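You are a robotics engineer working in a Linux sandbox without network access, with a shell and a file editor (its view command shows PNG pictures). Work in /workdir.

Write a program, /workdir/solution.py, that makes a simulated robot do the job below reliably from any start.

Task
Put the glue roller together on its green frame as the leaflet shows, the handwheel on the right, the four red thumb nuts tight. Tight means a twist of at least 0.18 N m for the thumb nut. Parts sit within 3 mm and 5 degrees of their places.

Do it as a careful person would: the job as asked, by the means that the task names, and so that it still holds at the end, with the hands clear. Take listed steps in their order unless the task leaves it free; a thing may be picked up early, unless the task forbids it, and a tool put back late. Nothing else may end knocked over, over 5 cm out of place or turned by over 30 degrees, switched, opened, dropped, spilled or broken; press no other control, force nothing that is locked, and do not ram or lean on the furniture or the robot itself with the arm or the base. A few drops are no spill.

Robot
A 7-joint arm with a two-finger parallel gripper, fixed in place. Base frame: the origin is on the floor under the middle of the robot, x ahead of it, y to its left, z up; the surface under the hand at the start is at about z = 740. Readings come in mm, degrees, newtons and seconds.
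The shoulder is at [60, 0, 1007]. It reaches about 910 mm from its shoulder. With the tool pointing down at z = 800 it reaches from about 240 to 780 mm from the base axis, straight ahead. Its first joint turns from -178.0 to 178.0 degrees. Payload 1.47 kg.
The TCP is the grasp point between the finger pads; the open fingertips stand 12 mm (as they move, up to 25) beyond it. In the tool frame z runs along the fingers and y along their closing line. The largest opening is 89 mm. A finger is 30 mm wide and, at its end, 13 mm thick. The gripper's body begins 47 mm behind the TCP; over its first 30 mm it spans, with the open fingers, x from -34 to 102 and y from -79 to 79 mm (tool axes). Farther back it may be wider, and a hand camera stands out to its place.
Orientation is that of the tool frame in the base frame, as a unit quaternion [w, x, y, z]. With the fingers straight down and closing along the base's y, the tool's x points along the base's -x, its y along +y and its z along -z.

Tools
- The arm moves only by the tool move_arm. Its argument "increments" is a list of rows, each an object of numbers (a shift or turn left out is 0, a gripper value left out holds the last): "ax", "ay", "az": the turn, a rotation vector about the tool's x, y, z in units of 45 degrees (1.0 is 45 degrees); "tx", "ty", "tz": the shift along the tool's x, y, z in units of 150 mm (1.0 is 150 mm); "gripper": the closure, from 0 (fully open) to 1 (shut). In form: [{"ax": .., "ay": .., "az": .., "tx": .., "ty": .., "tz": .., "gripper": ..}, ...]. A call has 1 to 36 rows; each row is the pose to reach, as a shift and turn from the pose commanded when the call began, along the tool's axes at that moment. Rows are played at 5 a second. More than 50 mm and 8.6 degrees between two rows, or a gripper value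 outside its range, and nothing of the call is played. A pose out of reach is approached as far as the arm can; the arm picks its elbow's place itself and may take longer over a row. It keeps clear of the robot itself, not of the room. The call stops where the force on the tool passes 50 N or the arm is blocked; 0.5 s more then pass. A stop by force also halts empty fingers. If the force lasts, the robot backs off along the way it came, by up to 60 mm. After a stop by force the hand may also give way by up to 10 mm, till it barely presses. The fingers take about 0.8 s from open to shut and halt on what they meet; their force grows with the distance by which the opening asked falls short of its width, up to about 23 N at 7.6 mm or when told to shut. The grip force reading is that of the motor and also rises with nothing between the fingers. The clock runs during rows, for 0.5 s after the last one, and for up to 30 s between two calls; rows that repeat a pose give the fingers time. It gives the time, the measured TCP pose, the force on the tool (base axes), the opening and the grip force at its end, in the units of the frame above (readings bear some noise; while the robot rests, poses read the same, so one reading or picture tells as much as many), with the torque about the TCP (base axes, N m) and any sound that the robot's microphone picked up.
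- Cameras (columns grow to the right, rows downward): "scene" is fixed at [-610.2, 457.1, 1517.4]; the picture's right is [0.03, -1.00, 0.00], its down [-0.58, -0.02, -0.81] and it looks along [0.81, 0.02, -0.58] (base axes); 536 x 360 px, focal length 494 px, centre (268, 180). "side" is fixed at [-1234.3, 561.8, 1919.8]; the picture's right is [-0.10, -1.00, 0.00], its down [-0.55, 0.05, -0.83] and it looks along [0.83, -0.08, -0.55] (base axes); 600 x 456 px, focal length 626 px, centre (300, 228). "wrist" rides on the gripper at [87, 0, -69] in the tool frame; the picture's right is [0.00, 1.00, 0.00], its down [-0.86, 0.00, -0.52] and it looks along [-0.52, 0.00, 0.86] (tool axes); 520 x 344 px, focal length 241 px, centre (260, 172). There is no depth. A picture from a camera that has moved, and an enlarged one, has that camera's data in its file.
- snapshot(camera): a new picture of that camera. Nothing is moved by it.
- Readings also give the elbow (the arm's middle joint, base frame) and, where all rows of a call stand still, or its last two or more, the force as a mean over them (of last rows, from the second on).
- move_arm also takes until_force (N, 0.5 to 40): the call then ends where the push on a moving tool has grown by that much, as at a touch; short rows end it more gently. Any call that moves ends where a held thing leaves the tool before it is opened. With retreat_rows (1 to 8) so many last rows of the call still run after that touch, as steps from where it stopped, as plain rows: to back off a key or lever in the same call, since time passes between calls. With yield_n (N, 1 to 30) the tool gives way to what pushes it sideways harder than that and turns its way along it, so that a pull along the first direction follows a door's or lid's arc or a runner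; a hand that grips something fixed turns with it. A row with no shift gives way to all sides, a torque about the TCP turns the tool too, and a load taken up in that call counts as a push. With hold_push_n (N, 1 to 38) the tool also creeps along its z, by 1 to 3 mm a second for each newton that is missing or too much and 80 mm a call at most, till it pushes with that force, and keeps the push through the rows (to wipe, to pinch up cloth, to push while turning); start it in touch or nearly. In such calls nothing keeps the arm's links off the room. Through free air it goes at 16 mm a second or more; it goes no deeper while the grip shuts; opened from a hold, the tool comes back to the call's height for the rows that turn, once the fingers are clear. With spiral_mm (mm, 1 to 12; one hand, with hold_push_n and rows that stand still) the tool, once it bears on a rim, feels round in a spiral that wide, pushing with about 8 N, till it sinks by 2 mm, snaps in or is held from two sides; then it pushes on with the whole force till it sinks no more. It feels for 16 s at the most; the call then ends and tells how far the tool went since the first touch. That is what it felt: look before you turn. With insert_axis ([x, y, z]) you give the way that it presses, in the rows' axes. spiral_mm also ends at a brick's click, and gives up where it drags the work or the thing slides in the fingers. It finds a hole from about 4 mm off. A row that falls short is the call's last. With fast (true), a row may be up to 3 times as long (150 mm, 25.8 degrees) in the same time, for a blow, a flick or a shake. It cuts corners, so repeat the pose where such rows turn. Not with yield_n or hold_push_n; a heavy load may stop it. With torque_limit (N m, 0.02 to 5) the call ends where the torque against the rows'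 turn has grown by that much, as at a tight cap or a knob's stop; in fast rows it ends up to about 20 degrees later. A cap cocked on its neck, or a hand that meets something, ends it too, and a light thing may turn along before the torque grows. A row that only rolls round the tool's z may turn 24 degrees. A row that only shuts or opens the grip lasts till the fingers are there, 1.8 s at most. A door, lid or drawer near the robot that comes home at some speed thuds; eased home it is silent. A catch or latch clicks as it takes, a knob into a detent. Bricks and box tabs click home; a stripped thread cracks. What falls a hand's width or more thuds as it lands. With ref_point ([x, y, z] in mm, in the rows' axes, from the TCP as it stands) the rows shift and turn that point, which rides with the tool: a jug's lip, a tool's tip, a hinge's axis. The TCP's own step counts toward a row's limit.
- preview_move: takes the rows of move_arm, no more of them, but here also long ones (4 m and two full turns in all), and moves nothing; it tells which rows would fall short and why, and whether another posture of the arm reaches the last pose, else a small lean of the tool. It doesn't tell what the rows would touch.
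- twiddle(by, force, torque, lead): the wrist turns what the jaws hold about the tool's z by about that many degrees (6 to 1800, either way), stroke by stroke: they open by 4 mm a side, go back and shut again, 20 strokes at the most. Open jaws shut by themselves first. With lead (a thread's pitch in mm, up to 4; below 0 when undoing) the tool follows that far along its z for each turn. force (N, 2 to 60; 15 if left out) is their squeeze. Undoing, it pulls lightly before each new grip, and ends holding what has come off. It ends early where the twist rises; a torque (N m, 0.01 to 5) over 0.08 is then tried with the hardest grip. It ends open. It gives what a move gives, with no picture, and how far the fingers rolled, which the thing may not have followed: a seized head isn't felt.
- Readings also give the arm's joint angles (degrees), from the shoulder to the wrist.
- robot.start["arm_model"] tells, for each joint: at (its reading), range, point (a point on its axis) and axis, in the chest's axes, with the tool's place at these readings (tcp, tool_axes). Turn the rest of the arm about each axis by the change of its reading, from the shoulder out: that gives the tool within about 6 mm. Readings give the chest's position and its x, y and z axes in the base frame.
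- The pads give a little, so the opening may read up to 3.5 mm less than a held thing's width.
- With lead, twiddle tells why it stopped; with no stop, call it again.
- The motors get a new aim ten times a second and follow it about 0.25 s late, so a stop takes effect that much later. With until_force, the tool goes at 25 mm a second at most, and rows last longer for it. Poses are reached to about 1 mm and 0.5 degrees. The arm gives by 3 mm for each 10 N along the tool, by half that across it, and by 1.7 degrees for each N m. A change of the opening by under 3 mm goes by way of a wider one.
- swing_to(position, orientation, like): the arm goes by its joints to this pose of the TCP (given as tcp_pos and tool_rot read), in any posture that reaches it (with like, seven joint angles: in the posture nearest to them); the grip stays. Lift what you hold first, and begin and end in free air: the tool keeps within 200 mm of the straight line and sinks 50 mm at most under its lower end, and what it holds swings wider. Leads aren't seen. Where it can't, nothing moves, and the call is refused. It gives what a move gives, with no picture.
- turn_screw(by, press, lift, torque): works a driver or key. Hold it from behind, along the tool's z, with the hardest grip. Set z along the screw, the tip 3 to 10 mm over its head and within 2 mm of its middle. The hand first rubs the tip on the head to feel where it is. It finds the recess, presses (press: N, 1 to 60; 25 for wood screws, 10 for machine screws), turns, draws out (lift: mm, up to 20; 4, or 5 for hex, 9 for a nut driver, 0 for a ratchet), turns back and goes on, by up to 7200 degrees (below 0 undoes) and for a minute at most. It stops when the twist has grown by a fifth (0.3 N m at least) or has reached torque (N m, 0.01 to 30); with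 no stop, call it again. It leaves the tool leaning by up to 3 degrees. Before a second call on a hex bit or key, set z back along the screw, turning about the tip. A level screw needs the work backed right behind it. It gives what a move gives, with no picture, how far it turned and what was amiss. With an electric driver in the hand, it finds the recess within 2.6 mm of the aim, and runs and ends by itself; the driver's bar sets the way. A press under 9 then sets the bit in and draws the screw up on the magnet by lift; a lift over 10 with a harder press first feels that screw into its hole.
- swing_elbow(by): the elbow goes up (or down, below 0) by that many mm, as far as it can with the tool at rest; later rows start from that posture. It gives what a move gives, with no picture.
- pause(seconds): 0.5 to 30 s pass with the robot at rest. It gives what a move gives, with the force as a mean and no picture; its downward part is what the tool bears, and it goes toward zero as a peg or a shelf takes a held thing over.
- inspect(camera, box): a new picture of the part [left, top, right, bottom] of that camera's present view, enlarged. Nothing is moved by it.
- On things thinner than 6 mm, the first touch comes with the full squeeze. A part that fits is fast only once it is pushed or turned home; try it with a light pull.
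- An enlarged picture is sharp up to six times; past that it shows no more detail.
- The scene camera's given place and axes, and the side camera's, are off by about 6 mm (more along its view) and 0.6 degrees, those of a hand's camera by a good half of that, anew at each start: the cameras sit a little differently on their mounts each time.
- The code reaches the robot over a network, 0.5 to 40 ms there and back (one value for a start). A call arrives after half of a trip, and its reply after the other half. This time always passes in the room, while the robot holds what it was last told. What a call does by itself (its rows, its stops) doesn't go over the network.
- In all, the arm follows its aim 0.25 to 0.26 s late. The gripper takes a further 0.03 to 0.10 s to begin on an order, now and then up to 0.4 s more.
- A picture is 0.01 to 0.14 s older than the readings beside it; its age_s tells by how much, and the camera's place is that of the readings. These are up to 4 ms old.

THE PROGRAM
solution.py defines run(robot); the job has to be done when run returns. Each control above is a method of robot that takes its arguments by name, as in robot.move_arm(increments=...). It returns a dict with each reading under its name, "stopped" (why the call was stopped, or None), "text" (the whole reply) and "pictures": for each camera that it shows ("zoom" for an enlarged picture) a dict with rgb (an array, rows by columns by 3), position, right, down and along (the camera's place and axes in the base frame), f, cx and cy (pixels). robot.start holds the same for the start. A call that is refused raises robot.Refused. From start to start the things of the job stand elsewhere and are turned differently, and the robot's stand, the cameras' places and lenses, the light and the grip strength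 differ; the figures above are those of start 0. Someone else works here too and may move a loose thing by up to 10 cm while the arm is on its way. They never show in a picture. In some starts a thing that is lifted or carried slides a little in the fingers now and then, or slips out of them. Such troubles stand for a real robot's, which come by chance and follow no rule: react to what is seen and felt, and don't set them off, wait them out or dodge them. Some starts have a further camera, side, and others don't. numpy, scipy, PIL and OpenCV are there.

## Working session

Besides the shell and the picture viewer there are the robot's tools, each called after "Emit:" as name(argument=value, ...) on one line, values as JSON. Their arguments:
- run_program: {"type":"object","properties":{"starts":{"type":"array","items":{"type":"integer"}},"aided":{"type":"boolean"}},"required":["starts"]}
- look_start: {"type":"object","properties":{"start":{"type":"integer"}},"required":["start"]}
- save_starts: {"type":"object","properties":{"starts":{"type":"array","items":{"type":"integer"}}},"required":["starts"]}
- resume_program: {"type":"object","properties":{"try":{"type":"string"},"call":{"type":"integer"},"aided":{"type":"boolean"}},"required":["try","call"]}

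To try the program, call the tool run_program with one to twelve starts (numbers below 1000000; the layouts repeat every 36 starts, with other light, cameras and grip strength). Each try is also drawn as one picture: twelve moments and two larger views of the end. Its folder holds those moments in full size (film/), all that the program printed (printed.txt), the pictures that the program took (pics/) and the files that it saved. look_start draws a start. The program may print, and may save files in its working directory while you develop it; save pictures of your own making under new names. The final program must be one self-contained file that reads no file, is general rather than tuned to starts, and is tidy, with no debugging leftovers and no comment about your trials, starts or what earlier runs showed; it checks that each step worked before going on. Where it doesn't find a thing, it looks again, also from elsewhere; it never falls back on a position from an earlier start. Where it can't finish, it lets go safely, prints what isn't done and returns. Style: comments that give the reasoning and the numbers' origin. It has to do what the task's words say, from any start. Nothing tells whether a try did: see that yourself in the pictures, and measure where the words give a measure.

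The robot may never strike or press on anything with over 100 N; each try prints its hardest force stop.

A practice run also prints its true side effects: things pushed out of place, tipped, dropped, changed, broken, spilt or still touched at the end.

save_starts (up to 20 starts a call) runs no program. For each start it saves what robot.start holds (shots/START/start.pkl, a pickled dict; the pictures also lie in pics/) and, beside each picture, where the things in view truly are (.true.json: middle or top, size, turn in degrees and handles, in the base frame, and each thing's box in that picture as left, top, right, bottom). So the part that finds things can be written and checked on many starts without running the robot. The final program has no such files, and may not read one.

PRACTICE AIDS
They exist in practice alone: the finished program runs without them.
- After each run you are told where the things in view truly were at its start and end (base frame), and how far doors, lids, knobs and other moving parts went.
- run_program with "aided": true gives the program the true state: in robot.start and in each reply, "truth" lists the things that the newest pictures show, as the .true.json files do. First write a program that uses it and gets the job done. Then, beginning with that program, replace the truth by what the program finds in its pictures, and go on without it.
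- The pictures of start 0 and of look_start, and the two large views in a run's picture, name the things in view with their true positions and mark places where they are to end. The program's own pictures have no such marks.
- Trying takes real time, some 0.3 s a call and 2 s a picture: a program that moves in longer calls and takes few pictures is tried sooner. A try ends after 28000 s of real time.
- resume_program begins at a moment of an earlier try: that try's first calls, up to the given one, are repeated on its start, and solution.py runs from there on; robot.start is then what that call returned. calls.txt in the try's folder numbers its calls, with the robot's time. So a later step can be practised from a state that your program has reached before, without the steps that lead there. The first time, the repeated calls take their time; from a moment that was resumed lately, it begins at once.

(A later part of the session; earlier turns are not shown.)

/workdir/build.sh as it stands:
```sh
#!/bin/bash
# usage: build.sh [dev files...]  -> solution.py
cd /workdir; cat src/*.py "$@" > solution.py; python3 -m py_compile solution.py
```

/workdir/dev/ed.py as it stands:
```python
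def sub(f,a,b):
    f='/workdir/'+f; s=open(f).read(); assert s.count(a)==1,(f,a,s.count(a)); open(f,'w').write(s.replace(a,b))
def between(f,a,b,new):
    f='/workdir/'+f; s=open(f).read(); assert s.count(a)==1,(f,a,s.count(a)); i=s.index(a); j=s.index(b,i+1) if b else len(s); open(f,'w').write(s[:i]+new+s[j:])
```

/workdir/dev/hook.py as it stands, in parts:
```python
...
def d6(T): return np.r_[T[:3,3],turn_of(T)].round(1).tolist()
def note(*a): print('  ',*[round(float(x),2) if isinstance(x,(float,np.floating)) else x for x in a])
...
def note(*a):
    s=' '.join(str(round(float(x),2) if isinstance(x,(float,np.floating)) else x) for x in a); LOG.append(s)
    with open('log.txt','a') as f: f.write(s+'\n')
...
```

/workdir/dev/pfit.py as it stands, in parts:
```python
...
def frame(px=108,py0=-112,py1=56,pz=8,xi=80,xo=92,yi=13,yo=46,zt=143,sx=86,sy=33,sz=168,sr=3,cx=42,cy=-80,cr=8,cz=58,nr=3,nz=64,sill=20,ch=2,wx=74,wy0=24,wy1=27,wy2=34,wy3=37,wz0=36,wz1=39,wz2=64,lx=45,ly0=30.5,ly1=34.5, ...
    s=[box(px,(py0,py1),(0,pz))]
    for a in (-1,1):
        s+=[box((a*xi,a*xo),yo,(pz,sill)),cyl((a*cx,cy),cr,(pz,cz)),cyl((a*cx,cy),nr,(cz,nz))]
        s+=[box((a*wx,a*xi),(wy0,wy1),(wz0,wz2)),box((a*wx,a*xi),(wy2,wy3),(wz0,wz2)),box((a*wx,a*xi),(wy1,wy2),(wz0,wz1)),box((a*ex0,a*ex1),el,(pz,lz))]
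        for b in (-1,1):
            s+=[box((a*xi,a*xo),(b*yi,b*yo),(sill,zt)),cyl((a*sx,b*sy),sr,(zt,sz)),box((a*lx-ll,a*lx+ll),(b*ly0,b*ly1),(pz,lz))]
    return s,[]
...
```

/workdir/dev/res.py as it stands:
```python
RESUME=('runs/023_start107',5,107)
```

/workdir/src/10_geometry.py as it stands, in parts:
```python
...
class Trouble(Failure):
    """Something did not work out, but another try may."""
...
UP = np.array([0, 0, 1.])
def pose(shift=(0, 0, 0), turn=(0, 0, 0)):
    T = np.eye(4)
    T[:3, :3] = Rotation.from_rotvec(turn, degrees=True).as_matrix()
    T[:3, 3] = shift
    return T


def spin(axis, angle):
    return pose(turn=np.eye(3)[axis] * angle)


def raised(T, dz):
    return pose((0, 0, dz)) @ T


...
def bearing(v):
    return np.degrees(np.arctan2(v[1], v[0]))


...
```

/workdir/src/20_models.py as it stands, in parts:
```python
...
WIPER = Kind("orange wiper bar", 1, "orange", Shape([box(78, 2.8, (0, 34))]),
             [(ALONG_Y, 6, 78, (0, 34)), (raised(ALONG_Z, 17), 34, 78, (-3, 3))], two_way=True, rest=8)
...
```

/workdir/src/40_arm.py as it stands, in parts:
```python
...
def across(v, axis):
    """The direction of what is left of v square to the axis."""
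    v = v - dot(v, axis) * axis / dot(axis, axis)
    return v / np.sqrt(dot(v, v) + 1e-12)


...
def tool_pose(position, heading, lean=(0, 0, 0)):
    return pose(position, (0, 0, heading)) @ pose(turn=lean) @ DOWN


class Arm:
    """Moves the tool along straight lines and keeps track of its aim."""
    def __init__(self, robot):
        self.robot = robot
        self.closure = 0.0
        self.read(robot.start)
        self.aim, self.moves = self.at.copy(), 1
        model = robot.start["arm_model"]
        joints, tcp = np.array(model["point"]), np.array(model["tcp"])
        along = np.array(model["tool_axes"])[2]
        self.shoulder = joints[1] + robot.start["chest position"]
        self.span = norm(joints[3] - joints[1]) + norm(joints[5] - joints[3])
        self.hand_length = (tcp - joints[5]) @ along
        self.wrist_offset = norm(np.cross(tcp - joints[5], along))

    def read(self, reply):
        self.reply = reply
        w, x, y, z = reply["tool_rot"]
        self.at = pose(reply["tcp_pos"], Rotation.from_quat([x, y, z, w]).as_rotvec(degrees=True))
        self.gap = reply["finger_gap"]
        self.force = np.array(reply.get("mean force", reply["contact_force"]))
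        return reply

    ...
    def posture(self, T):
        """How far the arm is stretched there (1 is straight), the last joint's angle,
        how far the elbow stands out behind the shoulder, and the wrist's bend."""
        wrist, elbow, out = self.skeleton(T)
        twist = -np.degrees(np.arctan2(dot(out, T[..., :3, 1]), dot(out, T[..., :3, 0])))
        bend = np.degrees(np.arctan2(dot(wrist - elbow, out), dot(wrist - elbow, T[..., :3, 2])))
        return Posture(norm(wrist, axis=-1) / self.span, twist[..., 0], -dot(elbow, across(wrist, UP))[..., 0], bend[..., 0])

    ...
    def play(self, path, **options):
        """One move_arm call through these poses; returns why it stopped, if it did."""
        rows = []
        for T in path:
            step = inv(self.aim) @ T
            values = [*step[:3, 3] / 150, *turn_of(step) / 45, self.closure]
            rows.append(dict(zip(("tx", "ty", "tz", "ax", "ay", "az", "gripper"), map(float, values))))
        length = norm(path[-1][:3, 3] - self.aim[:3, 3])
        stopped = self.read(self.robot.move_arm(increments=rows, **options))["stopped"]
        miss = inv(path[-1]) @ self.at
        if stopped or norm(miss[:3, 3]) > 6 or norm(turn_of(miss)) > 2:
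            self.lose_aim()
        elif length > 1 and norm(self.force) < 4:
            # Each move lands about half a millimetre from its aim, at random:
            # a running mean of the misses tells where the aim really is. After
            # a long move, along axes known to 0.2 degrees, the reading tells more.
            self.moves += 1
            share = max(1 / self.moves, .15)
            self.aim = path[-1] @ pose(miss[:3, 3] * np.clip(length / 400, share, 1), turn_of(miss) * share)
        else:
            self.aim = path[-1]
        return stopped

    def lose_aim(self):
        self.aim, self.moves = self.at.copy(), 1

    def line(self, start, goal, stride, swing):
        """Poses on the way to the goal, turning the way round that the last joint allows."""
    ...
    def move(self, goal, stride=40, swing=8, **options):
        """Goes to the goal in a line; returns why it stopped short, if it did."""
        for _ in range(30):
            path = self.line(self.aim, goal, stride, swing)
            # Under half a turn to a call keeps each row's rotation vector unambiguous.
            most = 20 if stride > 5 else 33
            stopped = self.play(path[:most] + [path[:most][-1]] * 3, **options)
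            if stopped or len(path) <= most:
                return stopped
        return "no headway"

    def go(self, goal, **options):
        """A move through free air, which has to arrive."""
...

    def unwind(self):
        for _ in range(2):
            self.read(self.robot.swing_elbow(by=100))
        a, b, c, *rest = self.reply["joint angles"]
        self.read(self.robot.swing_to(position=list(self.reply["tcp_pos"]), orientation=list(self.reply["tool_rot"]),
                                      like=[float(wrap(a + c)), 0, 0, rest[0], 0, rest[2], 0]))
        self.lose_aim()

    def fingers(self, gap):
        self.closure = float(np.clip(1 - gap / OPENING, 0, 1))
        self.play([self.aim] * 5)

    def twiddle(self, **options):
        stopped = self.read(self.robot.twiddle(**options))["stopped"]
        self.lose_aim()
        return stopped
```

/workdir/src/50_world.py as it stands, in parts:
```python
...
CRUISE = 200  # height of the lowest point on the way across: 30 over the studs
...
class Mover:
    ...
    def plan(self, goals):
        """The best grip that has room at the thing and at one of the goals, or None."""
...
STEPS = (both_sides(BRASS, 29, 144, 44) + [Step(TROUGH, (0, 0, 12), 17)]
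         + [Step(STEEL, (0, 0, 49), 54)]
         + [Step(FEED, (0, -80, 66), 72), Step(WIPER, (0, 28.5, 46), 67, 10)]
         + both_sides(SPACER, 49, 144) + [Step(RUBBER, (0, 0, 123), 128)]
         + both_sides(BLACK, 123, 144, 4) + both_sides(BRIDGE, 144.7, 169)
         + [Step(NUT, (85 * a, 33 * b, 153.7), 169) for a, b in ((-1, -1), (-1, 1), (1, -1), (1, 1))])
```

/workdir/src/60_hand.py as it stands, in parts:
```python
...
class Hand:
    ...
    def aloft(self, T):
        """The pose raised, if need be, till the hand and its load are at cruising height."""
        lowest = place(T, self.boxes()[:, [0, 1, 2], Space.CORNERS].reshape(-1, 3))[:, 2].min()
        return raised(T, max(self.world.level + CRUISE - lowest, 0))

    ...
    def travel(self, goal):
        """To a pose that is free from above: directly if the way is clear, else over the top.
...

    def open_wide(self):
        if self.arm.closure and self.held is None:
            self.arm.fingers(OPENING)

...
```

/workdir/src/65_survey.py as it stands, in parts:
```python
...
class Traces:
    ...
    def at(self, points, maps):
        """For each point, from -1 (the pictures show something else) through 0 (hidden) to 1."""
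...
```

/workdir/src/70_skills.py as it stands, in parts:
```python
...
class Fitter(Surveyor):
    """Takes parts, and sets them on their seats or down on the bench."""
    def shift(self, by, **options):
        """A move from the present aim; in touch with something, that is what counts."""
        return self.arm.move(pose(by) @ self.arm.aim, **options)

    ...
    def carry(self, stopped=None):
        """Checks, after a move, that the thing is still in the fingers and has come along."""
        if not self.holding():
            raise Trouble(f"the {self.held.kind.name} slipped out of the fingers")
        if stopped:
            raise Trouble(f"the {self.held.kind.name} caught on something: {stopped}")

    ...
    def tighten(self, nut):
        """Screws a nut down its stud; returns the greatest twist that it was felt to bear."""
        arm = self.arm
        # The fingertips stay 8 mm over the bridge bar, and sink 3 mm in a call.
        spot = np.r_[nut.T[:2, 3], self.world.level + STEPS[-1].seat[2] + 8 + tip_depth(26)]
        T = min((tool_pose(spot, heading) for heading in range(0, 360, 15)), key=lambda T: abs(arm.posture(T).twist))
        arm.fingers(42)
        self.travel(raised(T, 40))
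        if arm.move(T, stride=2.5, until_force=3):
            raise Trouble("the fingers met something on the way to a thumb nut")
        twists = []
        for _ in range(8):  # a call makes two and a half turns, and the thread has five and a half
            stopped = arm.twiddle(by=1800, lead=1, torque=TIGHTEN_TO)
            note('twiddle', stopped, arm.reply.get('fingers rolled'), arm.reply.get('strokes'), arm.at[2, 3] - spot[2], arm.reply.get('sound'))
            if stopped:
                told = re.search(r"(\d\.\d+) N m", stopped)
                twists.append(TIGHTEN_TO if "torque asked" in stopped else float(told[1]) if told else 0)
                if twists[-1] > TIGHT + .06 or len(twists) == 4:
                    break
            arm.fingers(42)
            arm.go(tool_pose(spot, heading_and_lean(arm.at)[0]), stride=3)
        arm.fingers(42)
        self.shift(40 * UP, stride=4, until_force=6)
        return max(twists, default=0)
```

```bash
cd /workdir && ls runs/024_start107 | head -20; head -c 1500 runs/024_start107/log.txt; echo; wc -l runs/024_start107/calls.txt; head -5 runs/024_start107/calls.txt; sed -n 430,445p runs/024_start107/calls.txt; cat runs/024_start107/printed.txt | head
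```

```text
calls.txt
film
film.png
log.txt
pics
printed.txt
solution.py
state5.pkl
== brass bearing block 979.4
== brass bearing block 979.4
== glue trough 979.4
== steel glue roller 979.4
== feed table 979.4
== orange wiper bar 979.4
checkpoint 5 call 0 real 697
GO FAILED the arm was stopped: no headway from [ 304.58  508.67 1026.15] (np.float64(209.95390722572247), array([ -0.01, -20.71,  -0.  ])) to [ 369.97  563.03 1003.74] (np.float64(-75.00000000000004), array([-0. , 14.2,  0. ])) posture Posture(stretch=np.float64(0.8801485330619049), twist=array(-49.06), behind=np.float64(-181.43086658767362), bend=array(77.04)) at [ 519.4  220.6 1220.7] (np.float64(60.05704290540008), array([ 21.14, -13.02,   0.  ])) [-4.7, 68.8, 155.0, 45.7, -89.2, 140.1, -174.8] [-0.1 -0.1 -0.7] 88.5
PRINT orange wiper bar: the arm was stopped: no headway
GO FAILED the arm was stopped: no headway from [ 519.4  220.6 1220.7] (np.float64(60.05704290540008), array([ 21.14, -13.02,   0.  ])) to [ 210.36  381.51 1069.44] (np.float64(248.51581735585702), array([-0., -0.,  0.])) posture Posture(stretch=np.float64(0.7013590430124913), twist=array(-0.), behind=np.float64(3.381588930421257), bend=array(89.51)) at [ 480.4  232.6 1191.4] (np.float64(74.09202233514719), array([ 22.1 , -11.76,  -0.  ])) [0.5, 77.6, 163.3, 55.5, -89.3, 148.6, -175.5] [-0.4 -0.4  0.1] 88.5
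PRINT orange wiper bar: the arm was stopped: no headway
GO FAILED the arm was stopped: no headway from [ 480.4  232.6 1191.4] (np.float64(74.09202233514719), array([ 22.1 , -11.76,  -0.  ])) to [ 210.36  381.51 1069.44] (np.fl
800 runs/024_start107/calls.txt
1 1.5 s move_arm
2 1.6 s snapshot
3 3.0 s snapshot
4 8.3 s move_arm
5 8.3 s inspect
430 974.1 s move_arm
431 975.4 s move_arm
432 975.4 s inspect
433 975.4 s inspect
434 978.0 s move_arm
435 979.4 s move_arm
436 979.4 s inspect
437 979.4 s inspect
438 983.8 s move_arm
439 985.3 s move_arm
440 986.0 s move_arm
441 986.7 s move_arm
442 987.5 s move_arm
443 988.2 s move_arm
444 989.0 s move_arm
445 989.7 s move_arm
orange wiper bar: the arm was stopped: no headway
orange wiper bar: the arm was stopped: no headway
orange wiper bar: the arm was stopped: no headway
orange wiper bar: the arm was stopped: no headway
orange wiper bar: the arm was stopped: no headway
orange wiper bar: the arm was stopped: no headway
orange wiper bar: the arm was stopped: no headway
orange wiper bar: the arm was stopped: no headway
orange wiper bar: the arm was stopped: no headway
orange wiper bar: the arm was stopped: no headway
```

View /workdir/runs/024_start107/film.png

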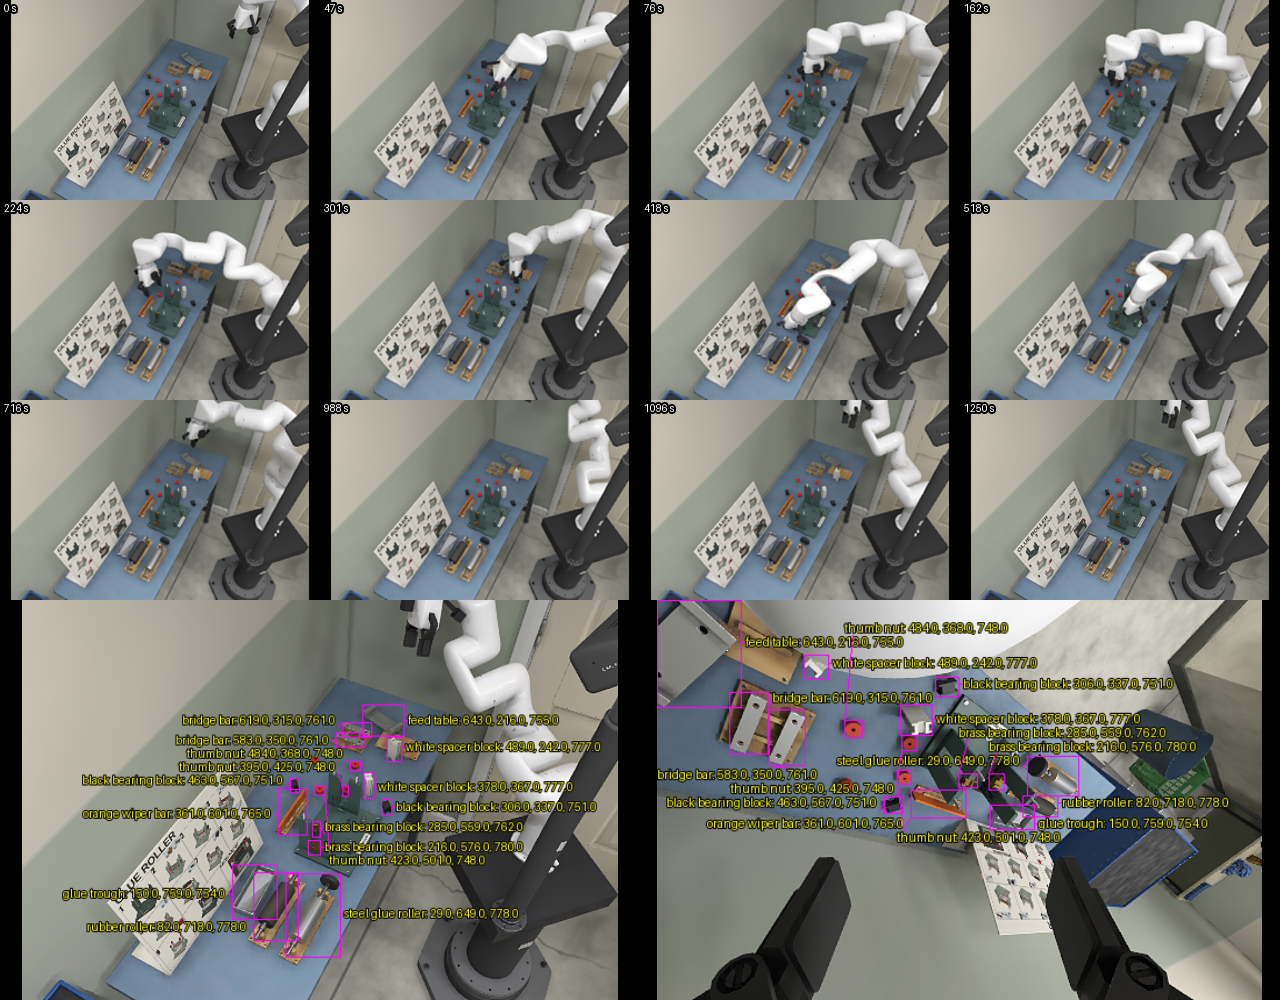

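```bash
cd /workdir && cat dev/ed.py && cat > /tmp/e.py <<'EOF'
exec(open('dev/ed.py').read())
sub('src/40_arm.py','''        for _ in range(30):
            path = self.line(self.aim, goal, stride, swing)
            # Under half a turn to a call keeps each row's rotation vector unambiguous.
            most = 20 if stride > 5 else 33
            stopped = self.play(path[:most] + [path[:most][-1]] * 3, **options)
            if stopped or len(path) <= most:
                return stopped
        return "no headway"
''','''        most = 20 if stride > 5 else 33  # under half a turn to a call keeps the rows' rotation vectors unambiguous
        rows_left = np.inf
        while len(path := self.line(self.aim, goal, stride, swing)) < rows_left:
            rows_left = len(path)
            stopped = self.play(path[:most] + [path[:most][-1]] * 3, **options)
            if stopped or rows_left <= most:
                return stopped
        self.cramped = True
        return "no headway"
''')
sub('src/40_arm.py','''            self.lose_aim()
        raise Trouble("the arm fell short of a pose")
''','''            self.lose_aim()
        self.cramped = True
        raise Trouble("the arm fell short of a pose")
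''')
sub('src/40_arm.py','''        self.closure = 0.0
''','''        self.closure = 0.0
        self.cramped = False  # a move fell short with nothing in its way
''')
between('src/40_arm.py','    def unwind(self):','    def fingers(','''    def swing_to(self, T):
        """Goes by the joints to a pose with the tool straight down, in the plain posture: all of the arm in one plane."""
        x, y, z, w = Rotation.from_matrix(T[:3, :3]).as_quat()
        like = [bearing(T[:3, 3] - self.shoulder), 0, 0, 90, 0, 90, self.posture(T).twist]
        self.read(self.robot.swing_to(position=T[:3, 3].tolist(), orientation=[w, x, y, z], like=list(map(float, like))))
        self.cramped = False
        self.lose_aim()

''')
between('src/60_hand.py','    def unwind(self):','    def open_wide(','''    def unwind(self):
        """When the upper arm has passed by the upright, joints 1 and 3 may be left turned
        against each other, near their limits. With it upright they turn back on the spot."""
        arm = self.arm
        if abs(arm.reply["joint angles"][2]) < 75 and not arm.cramped:
            return
        ahead = across(self.world.frame.middle - arm.shoulder, UP)
        over = arm.shoulder + (self.world.level + CRUISE + 130 - arm.shoulder[2]) * UP
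        T = min((tool_pose(over + ahead * r, bearing(ahead) + 180) for r in range(300, 600, 10)),
                key=lambda T: abs(arm.posture(T).behind))
        try:
            self.travel(T)
        except Trouble:  # a joint at its limit may leave all of the way to the swing, which sinks by up to 50 mm
            if not arm.cramped or (self.aloft(arm.at) - arm.at)[2, 3] > 0:
                raise
        arm.swing_to(T)

''')
EOF
python3 /tmp/e.py && cat > dev/wdrop.py <<'EOF'

# dev only: drop the wiper beside its stand
_take=Fitter.take; DROPS=Counter()
def _take2(self,plan):
    _take(self,plan)
    k=plan.thing.kind
    if k is not WIPER or DROPS[k]: return
    DROPS[k]+=1; F=self.world.frame.T
    P=F@pose((0,88,28))@spin(0,25)@spin(2,180*(plan.thing.T[:3,0]@F[:3,0]<0))
    self.arm.go(raised(P,60)@inv(self.hold)); self.arm.go(P@inv(self.hold),stride=10)
    note('DROP',k.name,d6(inv(self.world.frame.T)@self.arm.at@self.hold))
    self.arm.fingers(self.width+16); self.shift(60*UP); self.arm.fingers(0); self.carry()
Fitter.take=_take2
_sw=Arm.swing_to
def _sw2(self,T):
    note('swing from',self.reply['joint angles'],self.at[:3,3]); _sw(self,T); note('swung to',self.reply['joint angles'],self.at[:3,3],T[:3,3],self.reply['stopped'])
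Arm.swing_to=_sw2
del STEPS[6:]
EOF
sed -i 's/STEPS\[-1\].seat\[2\]/STEPS[-1].seat[2]/' src/70_skills.py; ./build.sh dev/hook.py dev/res.py dev/wdrop.py
```

```text
def sub(f,a,b):
    f='/workdir/'+f; s=open(f).read(); assert s.count(a)==1,(f,a,s.count(a)); open(f,'w').write(s.replace(a,b))
def between(f,a,b,new):
    f='/workdir/'+f; s=open(f).read(); assert s.count(a)==1,(f,a,s.count(a)); i=s.index(a); j=s.index(b,i+1) if b else len(s); open(f,'w').write(s[:i]+new+s[j:])
```

Emit:
resume_program(try="023_start107", call=437, aided=true)

```text
start 107: the program ran to its end; ended at 1485 s after 191 calls; force stops 0; side effects: none; picture: runs/025_start107/film.png
truly, at the start (base frame, mm): steel glue roller middle [29.0, 649.0, 778.0], turned -45.0 degrees; rubber roller middle [82.0, 718.0, 778.0], turned -45.0 degrees; glue trough middle [150.0, 759.0, 754.0], turned -41.0 degrees; feed table middle [643.0, 216.0, 755.0], turned 26.0 degrees; orange wiper bar middle [361.0, 601.0, 765.0], turned -45.0 degrees; brass bearing block middle [591.0, 518.0, 750.0], turned -91.0 degrees; white spacer block middle [489.0, 242.0, 777.0], turned -63.0 degrees; black bearing block middle [306.0, 337.0, 751.0], turned -92.0 degrees; bridge bar middle [583.0, 350.0, 761.0], turned -45.0 degrees; brass bearing block middle [341.0, 549.0, 750.0], turned -128.0 degrees; white spacer block middle [378.0, 367.0, 777.0], turned -100.0 degrees; black bearing block middle [463.0, 567.0, 751.0], turned 86.0 degrees; bridge bar middle [619.0, 315.0, 761.0], turned -45.0 degrees; thumb nut middle [395.0, 425.0, 748.0], turned 180.0 degrees; thumb nut middle [484.0, 368.0, 748.0], turned 95.0 degrees; thumb nut middle [423.0, 501.0, 748.0], turned -158.0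 degrees
truly, at the end (base frame, mm): steel glue roller middle [29.0, 649.0, 778.0], turned -45.0 degrees; rubber roller middle [82.0, 718.0, 778.0], turned -45.0 degrees; glue trough middle [150.0, 759.0, 754.0], turned -41.0 degrees; feed table middle [643.0, 216.0, 755.0], turned 26.0 degrees; orange wiper bar middle [297.0, 536.0, 803.0], turned -45.0 degrees; brass bearing block middle [216.0, 576.0, 780.0], turned 134.0 degrees; white spacer block middle [489.0, 242.0, 777.0], turned -63.0 degrees; black bearing block middle [306.0, 337.0, 751.0], turned -92.0 degrees; bridge bar middle [583.0, 350.0, 761.0], turned -45.0 degrees; brass bearing block middle [285.0, 559.0, 762.0], turned -126.0 degrees; white spacer block middle [378.0, 367.0, 777.0], turned -100.0 degrees; black bearing block middle [463.0, 567.0, 751.0], turned 86.0 degrees; bridge bar middle [619.0, 315.0, 761.0], turned -45.0 degrees; thumb nut middle [395.0, 425.0, 748.0], turned 180.0 degrees; thumb nut middle [484.0, 368.0, 748.0], turned 95.0 degrees; thumb nut middle [423.0, 501.0, 748.0], turned -158.0 degrees
orange wiper bar: the arm was stopped: no headway
orange wiper bar: the orange wiper bar slipped out of the fingers
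Stopped: the arm fell short of a pose. Not done: the nuts' last check
{'aside': 102, 'swings': 2, 'back': 40} 592 {'move_arm': (145, 409), 'swing_elbow': (2, 1), 'swing_to': (1, 2), 'inspect': (31, 18), 'twiddle': (12, 35)}
```

```bash
cd /workdir; dev/L 025_start107 230 | tail -n +7; ls runs/025_start107
```

```text
GO FAILED the arm was stopped: no headway from [ 304.58 508.67 1026.15] ((209.95), ([ -0.01, -20.71, -0. ])) to [ 369.97 563.03 1003.74] ((-75.00), ([-0. , 14.2, 0. ])) posture Posture(stretch=(0.88), twist=(-49.06), behind=(-181.
PRINT orange wiper bar: the arm was stopped: no headway
GO FAILED the arm was stopped: no headway from [ 524.6 183.1 1252.8] ((43.55), ([ 21.87, -12.84, -0. ])) to [ 210.36 381.51 1069.44] ((248.51), ([-0., -0., 0.])) posture Posture(stretch=(0.70), twist=(-0.), behind=(3.38), bend=(89
swing from [-3.3, 68.8, 160.8, 47.8, -90.3, 147.4, -175.0] [ 489.2 204. 1230.3]
swung to [63.7, -13.3, 4.3, 114.0, 0.9, 79.4, -0.8] [ 210.5 382.1 1069.3] [ 210.36 381.51 1069.44] None
examined orange wiper bar [-0.2, -0.4, -0.0, -0.0, -0.0, -0.0] 0.97 3 [0.2, 120.0, 8.0, 0.0, 0.0, -179.9] 0
examined bridge bar [-0.2, -0.1, -0.1, 0.0, 0.0, -0.0] 0.98 3 [335.2, 100.1, 16.6, -0.0, 0.0, 180.0] 0
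examined bridge bar [-0.3, 0.1, -0.1, 0.0, 0.0, 0.0] 0.98 3 [385.3, 100.1, 16.6, 0.0, -0.0, -180.0] 0
plan orange wiper bar seat 7.13 8 6
last look [0.4, -0.2, -0.0, 0.0, -0.0, -0.0] 0.98
DROP orange wiper bar [-0.1, 89.4, 28.8, 0.1, -39.1, 175.6]
PRINT orange wiper bar: the orange wiper bar slipped out of the fingers
examined orange wiper bar [1.7, -1.6, -8.0, 0.0, 0.0, -180.0] 0.98 3 [-2.8, 83.7, -0.0, 0.0, -0.0, 0.8] 0
FIND ['orange wiper bar'] -> [('orange wiper bar', [-2.8, 83.7, -0.0, 0.0, -0.0, 0.8])]
examined thumb nut [0.2, -0.2, -0.1, -0.0, 0.0, 30.5] 0.95 3 [114.9, 93.2, -0.1, -0.0, -0.0, 97.2] 0
examined black [0.5, 0.4, -1.1, 0.8, -0.2, -0.3] 0.94 3 [96.1, 168.1, -1.1, 0.6, 0.8, 131.0] 0
plan orange wiper bar seat 7.12 8 6
last look [0.2, 0.4, -0.0, -0.0, -0.0, -0.1] 0.96
in hand False 0.81 0.89 0.91 [-0.8, 0.1, 0.9, 0.2, 1.0, -0.0]
fall 0.0
down [0.6, 0.7, -0.4, 0.2, 0.1, -0.1] [-0.36 0.01 -0.25]
seat [0.9, -0.4, -0.8, -0.6, -0.0, -0.1] 0.97 2
STOP the jaws are shut, and hold nothing gap 0.0 [484.3 367.6 818.2]
twiddle the jaws are shut, and hold nothing 0.0 0 -0.38 None
STOP the jaws are shut, and hold nothing gap 0.0 [482.9 367.5 817.4]
twiddle the jaws are shut, and hold nothing 0.0 0 -1.18 None
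STOP the jaws are shut, and hold nothing gap 0.0 [482.9 368.5 819.3]
twiddle the jaws are shut, and hold nothing 0.0 0 0.72 None
STOP the jaws are shut, and hold nothing gap 0.2 [482.8 368. 818.1]
twiddle the jaws are shut, and hold nothing 0.0 0 -0.48 None
STOP the jaws are shut, and hold nothing gap 0.0 [536.5 475.3 819.2]
twiddle the jaws are shut, and hold nothing 0.0 0 0.62 None
STOP the jaws are shut, and hold nothing gap 0.0 [535. 478.1 817.8]
twiddle the jaws are shut, and hold nothing 0.0 0 -0.78 None
STOP the jaws are shut, and hold nothing gap 0.0 [535.4 476.8 817.8]
twiddle the jaws are shut, and hold nothing 0.0 0 -0.78 None
STOP the jaws are shut, and hold nothing gap 0.1 [536.4 477.5 819. ]
twiddle the jaws are shut, and hold nothing 0.0 0 0.42 None
STOP the jaws are shut, and hold nothing gap 0.0 [421.7 500.7 817.8]
twiddle the jaws are shut, and hold nothing 0.0 0 -0.78 None
STOP the jaws are shut, and hold nothing gap 0.0 [423.1 500.8 817.9]
twiddle the jaws are shut, and hold nothing 0.0 0 -0.68 None
STOP the jaws are shut, and hold nothing gap 0.0 [422.8 500.8 818.9]
twiddle the jaws are shut, and hold nothing 0.0 0 0.32 None
STOP the jaws are shut, and hold nothing gap 0.0 [422.8 500.8 818.9]
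twiddle the jaws are shut, and hold nothing 0.0 0 0.32 None
GO FAILED the arm fell short of a pose from [394.45 425.3 962.7 ] ((225.01), ([-0.17, -0.11, -0. ])) to [394.69 424.91 858.58] ((225.0), ([-0., -0., 0.])) posture Posture(stretch=(0.73), twist=(6.79), behind=(-168.14), bend=(61.19
PRINT Stopped: the arm fell short of a pose. Not done: the nuts' last check
calls.txt
film
film.png
log.txt
pics
printed.txt
rec000_stray.pkl
rec001_stray.pkl
rec002_stray.pkl
rec003_scan.pkl
rec004_stray.pkl
rec005_stray.pkl
rec006_stray.pkl
rec007_hold.pkl
solution.py
state5.pkl
v000_examine.jpg
v001_examine.jpg
v002_examine.jpg
v003_last.jpg
v004_examine.jpg
v005_examine.jpg
v006_examine.jpg
v007_last.jpg
v008_hold.jpg
v009_seat.jpg
```

View /workdir/runs/025_start107/film.png

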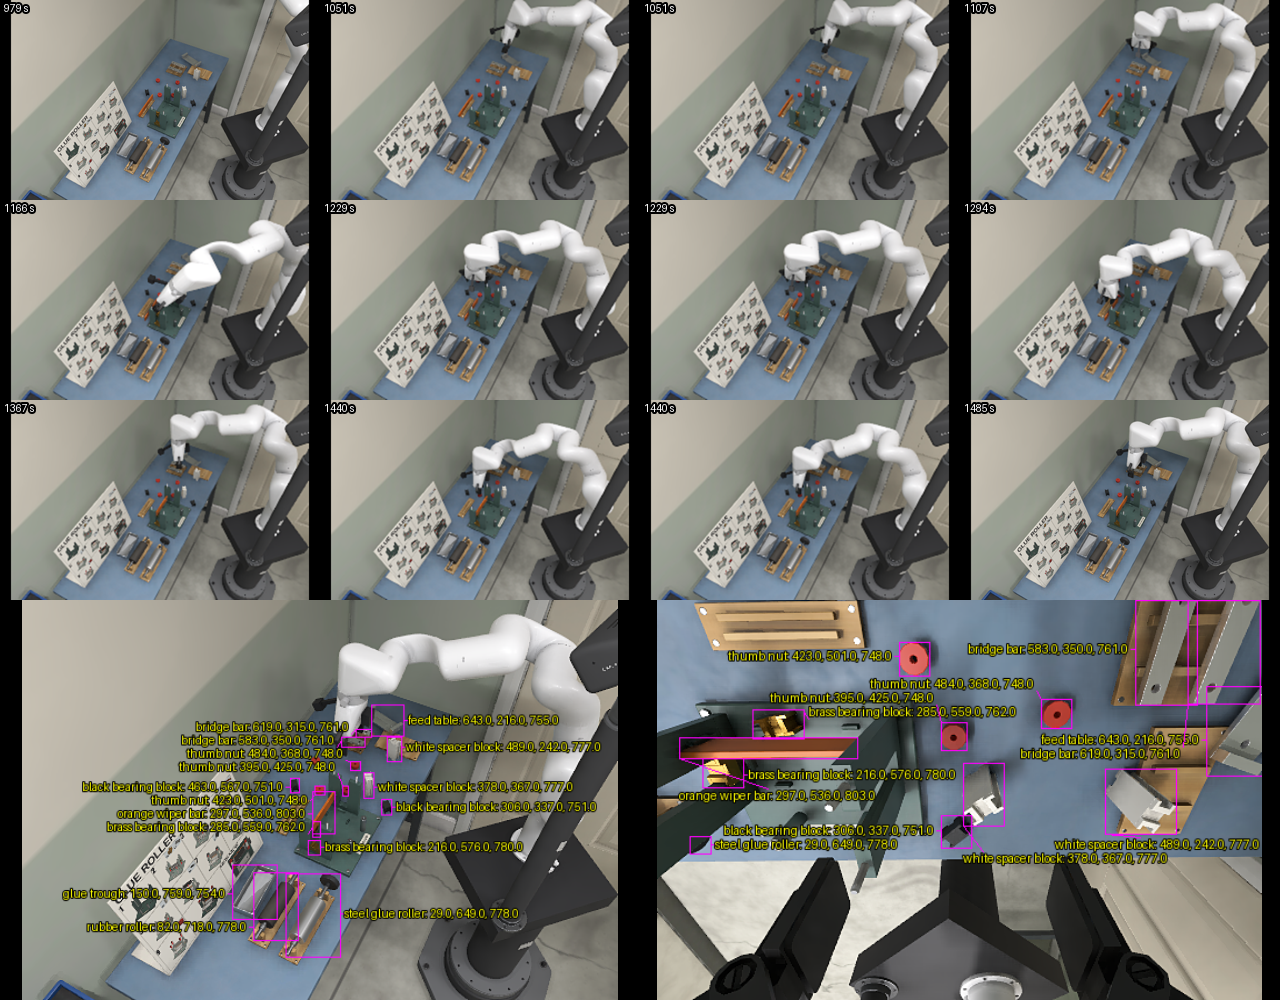

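```bash
cd /workdir && grep "GO FAILED" runs/025_start107/log.txt | tail -1 | sed 's/np.float64//g'; tail -12 runs/025_start107/calls.txt; uptime; nproc
```

```text
GO FAILED the arm fell short of a pose from [394.45 425.3  962.7 ] ((225.01411260297303), array([-0.17, -0.11, -0.  ])) to [394.69 424.91 858.58] ((225.0), array([-0., -0.,  0.])) posture Posture(stretch=(0.7321725236082574), twist=array(6.79), behind=(-168.14541664101694), bend=array(61.19)) at [397.  423.4 860.2] ((224.56074207132477), array([-0.32,  0.13,  0.  ])) [48.2, 20.3, 3.6, 109.0, -1.2, 50.6, 7.7] [ 9.23 -1.2  12.49] 41.5
617 1467.0 s move_arm
618 1468.7 s move_arm
619 1470.0 s move_arm
620 1471.8 s move_arm
621 1473.1 s move_arm
622 1474.8 s move_arm
623 1476.2 s move_arm
624 1477.5 s move_arm
625 1480.0 s move_arm
626 1481.3 s move_arm
627 1482.7 s move_arm
628 1484.6 s move_arm
 21:56:34 up 49 min,  0 users,  load average: 0.00, 0.05, 0.13
2
```

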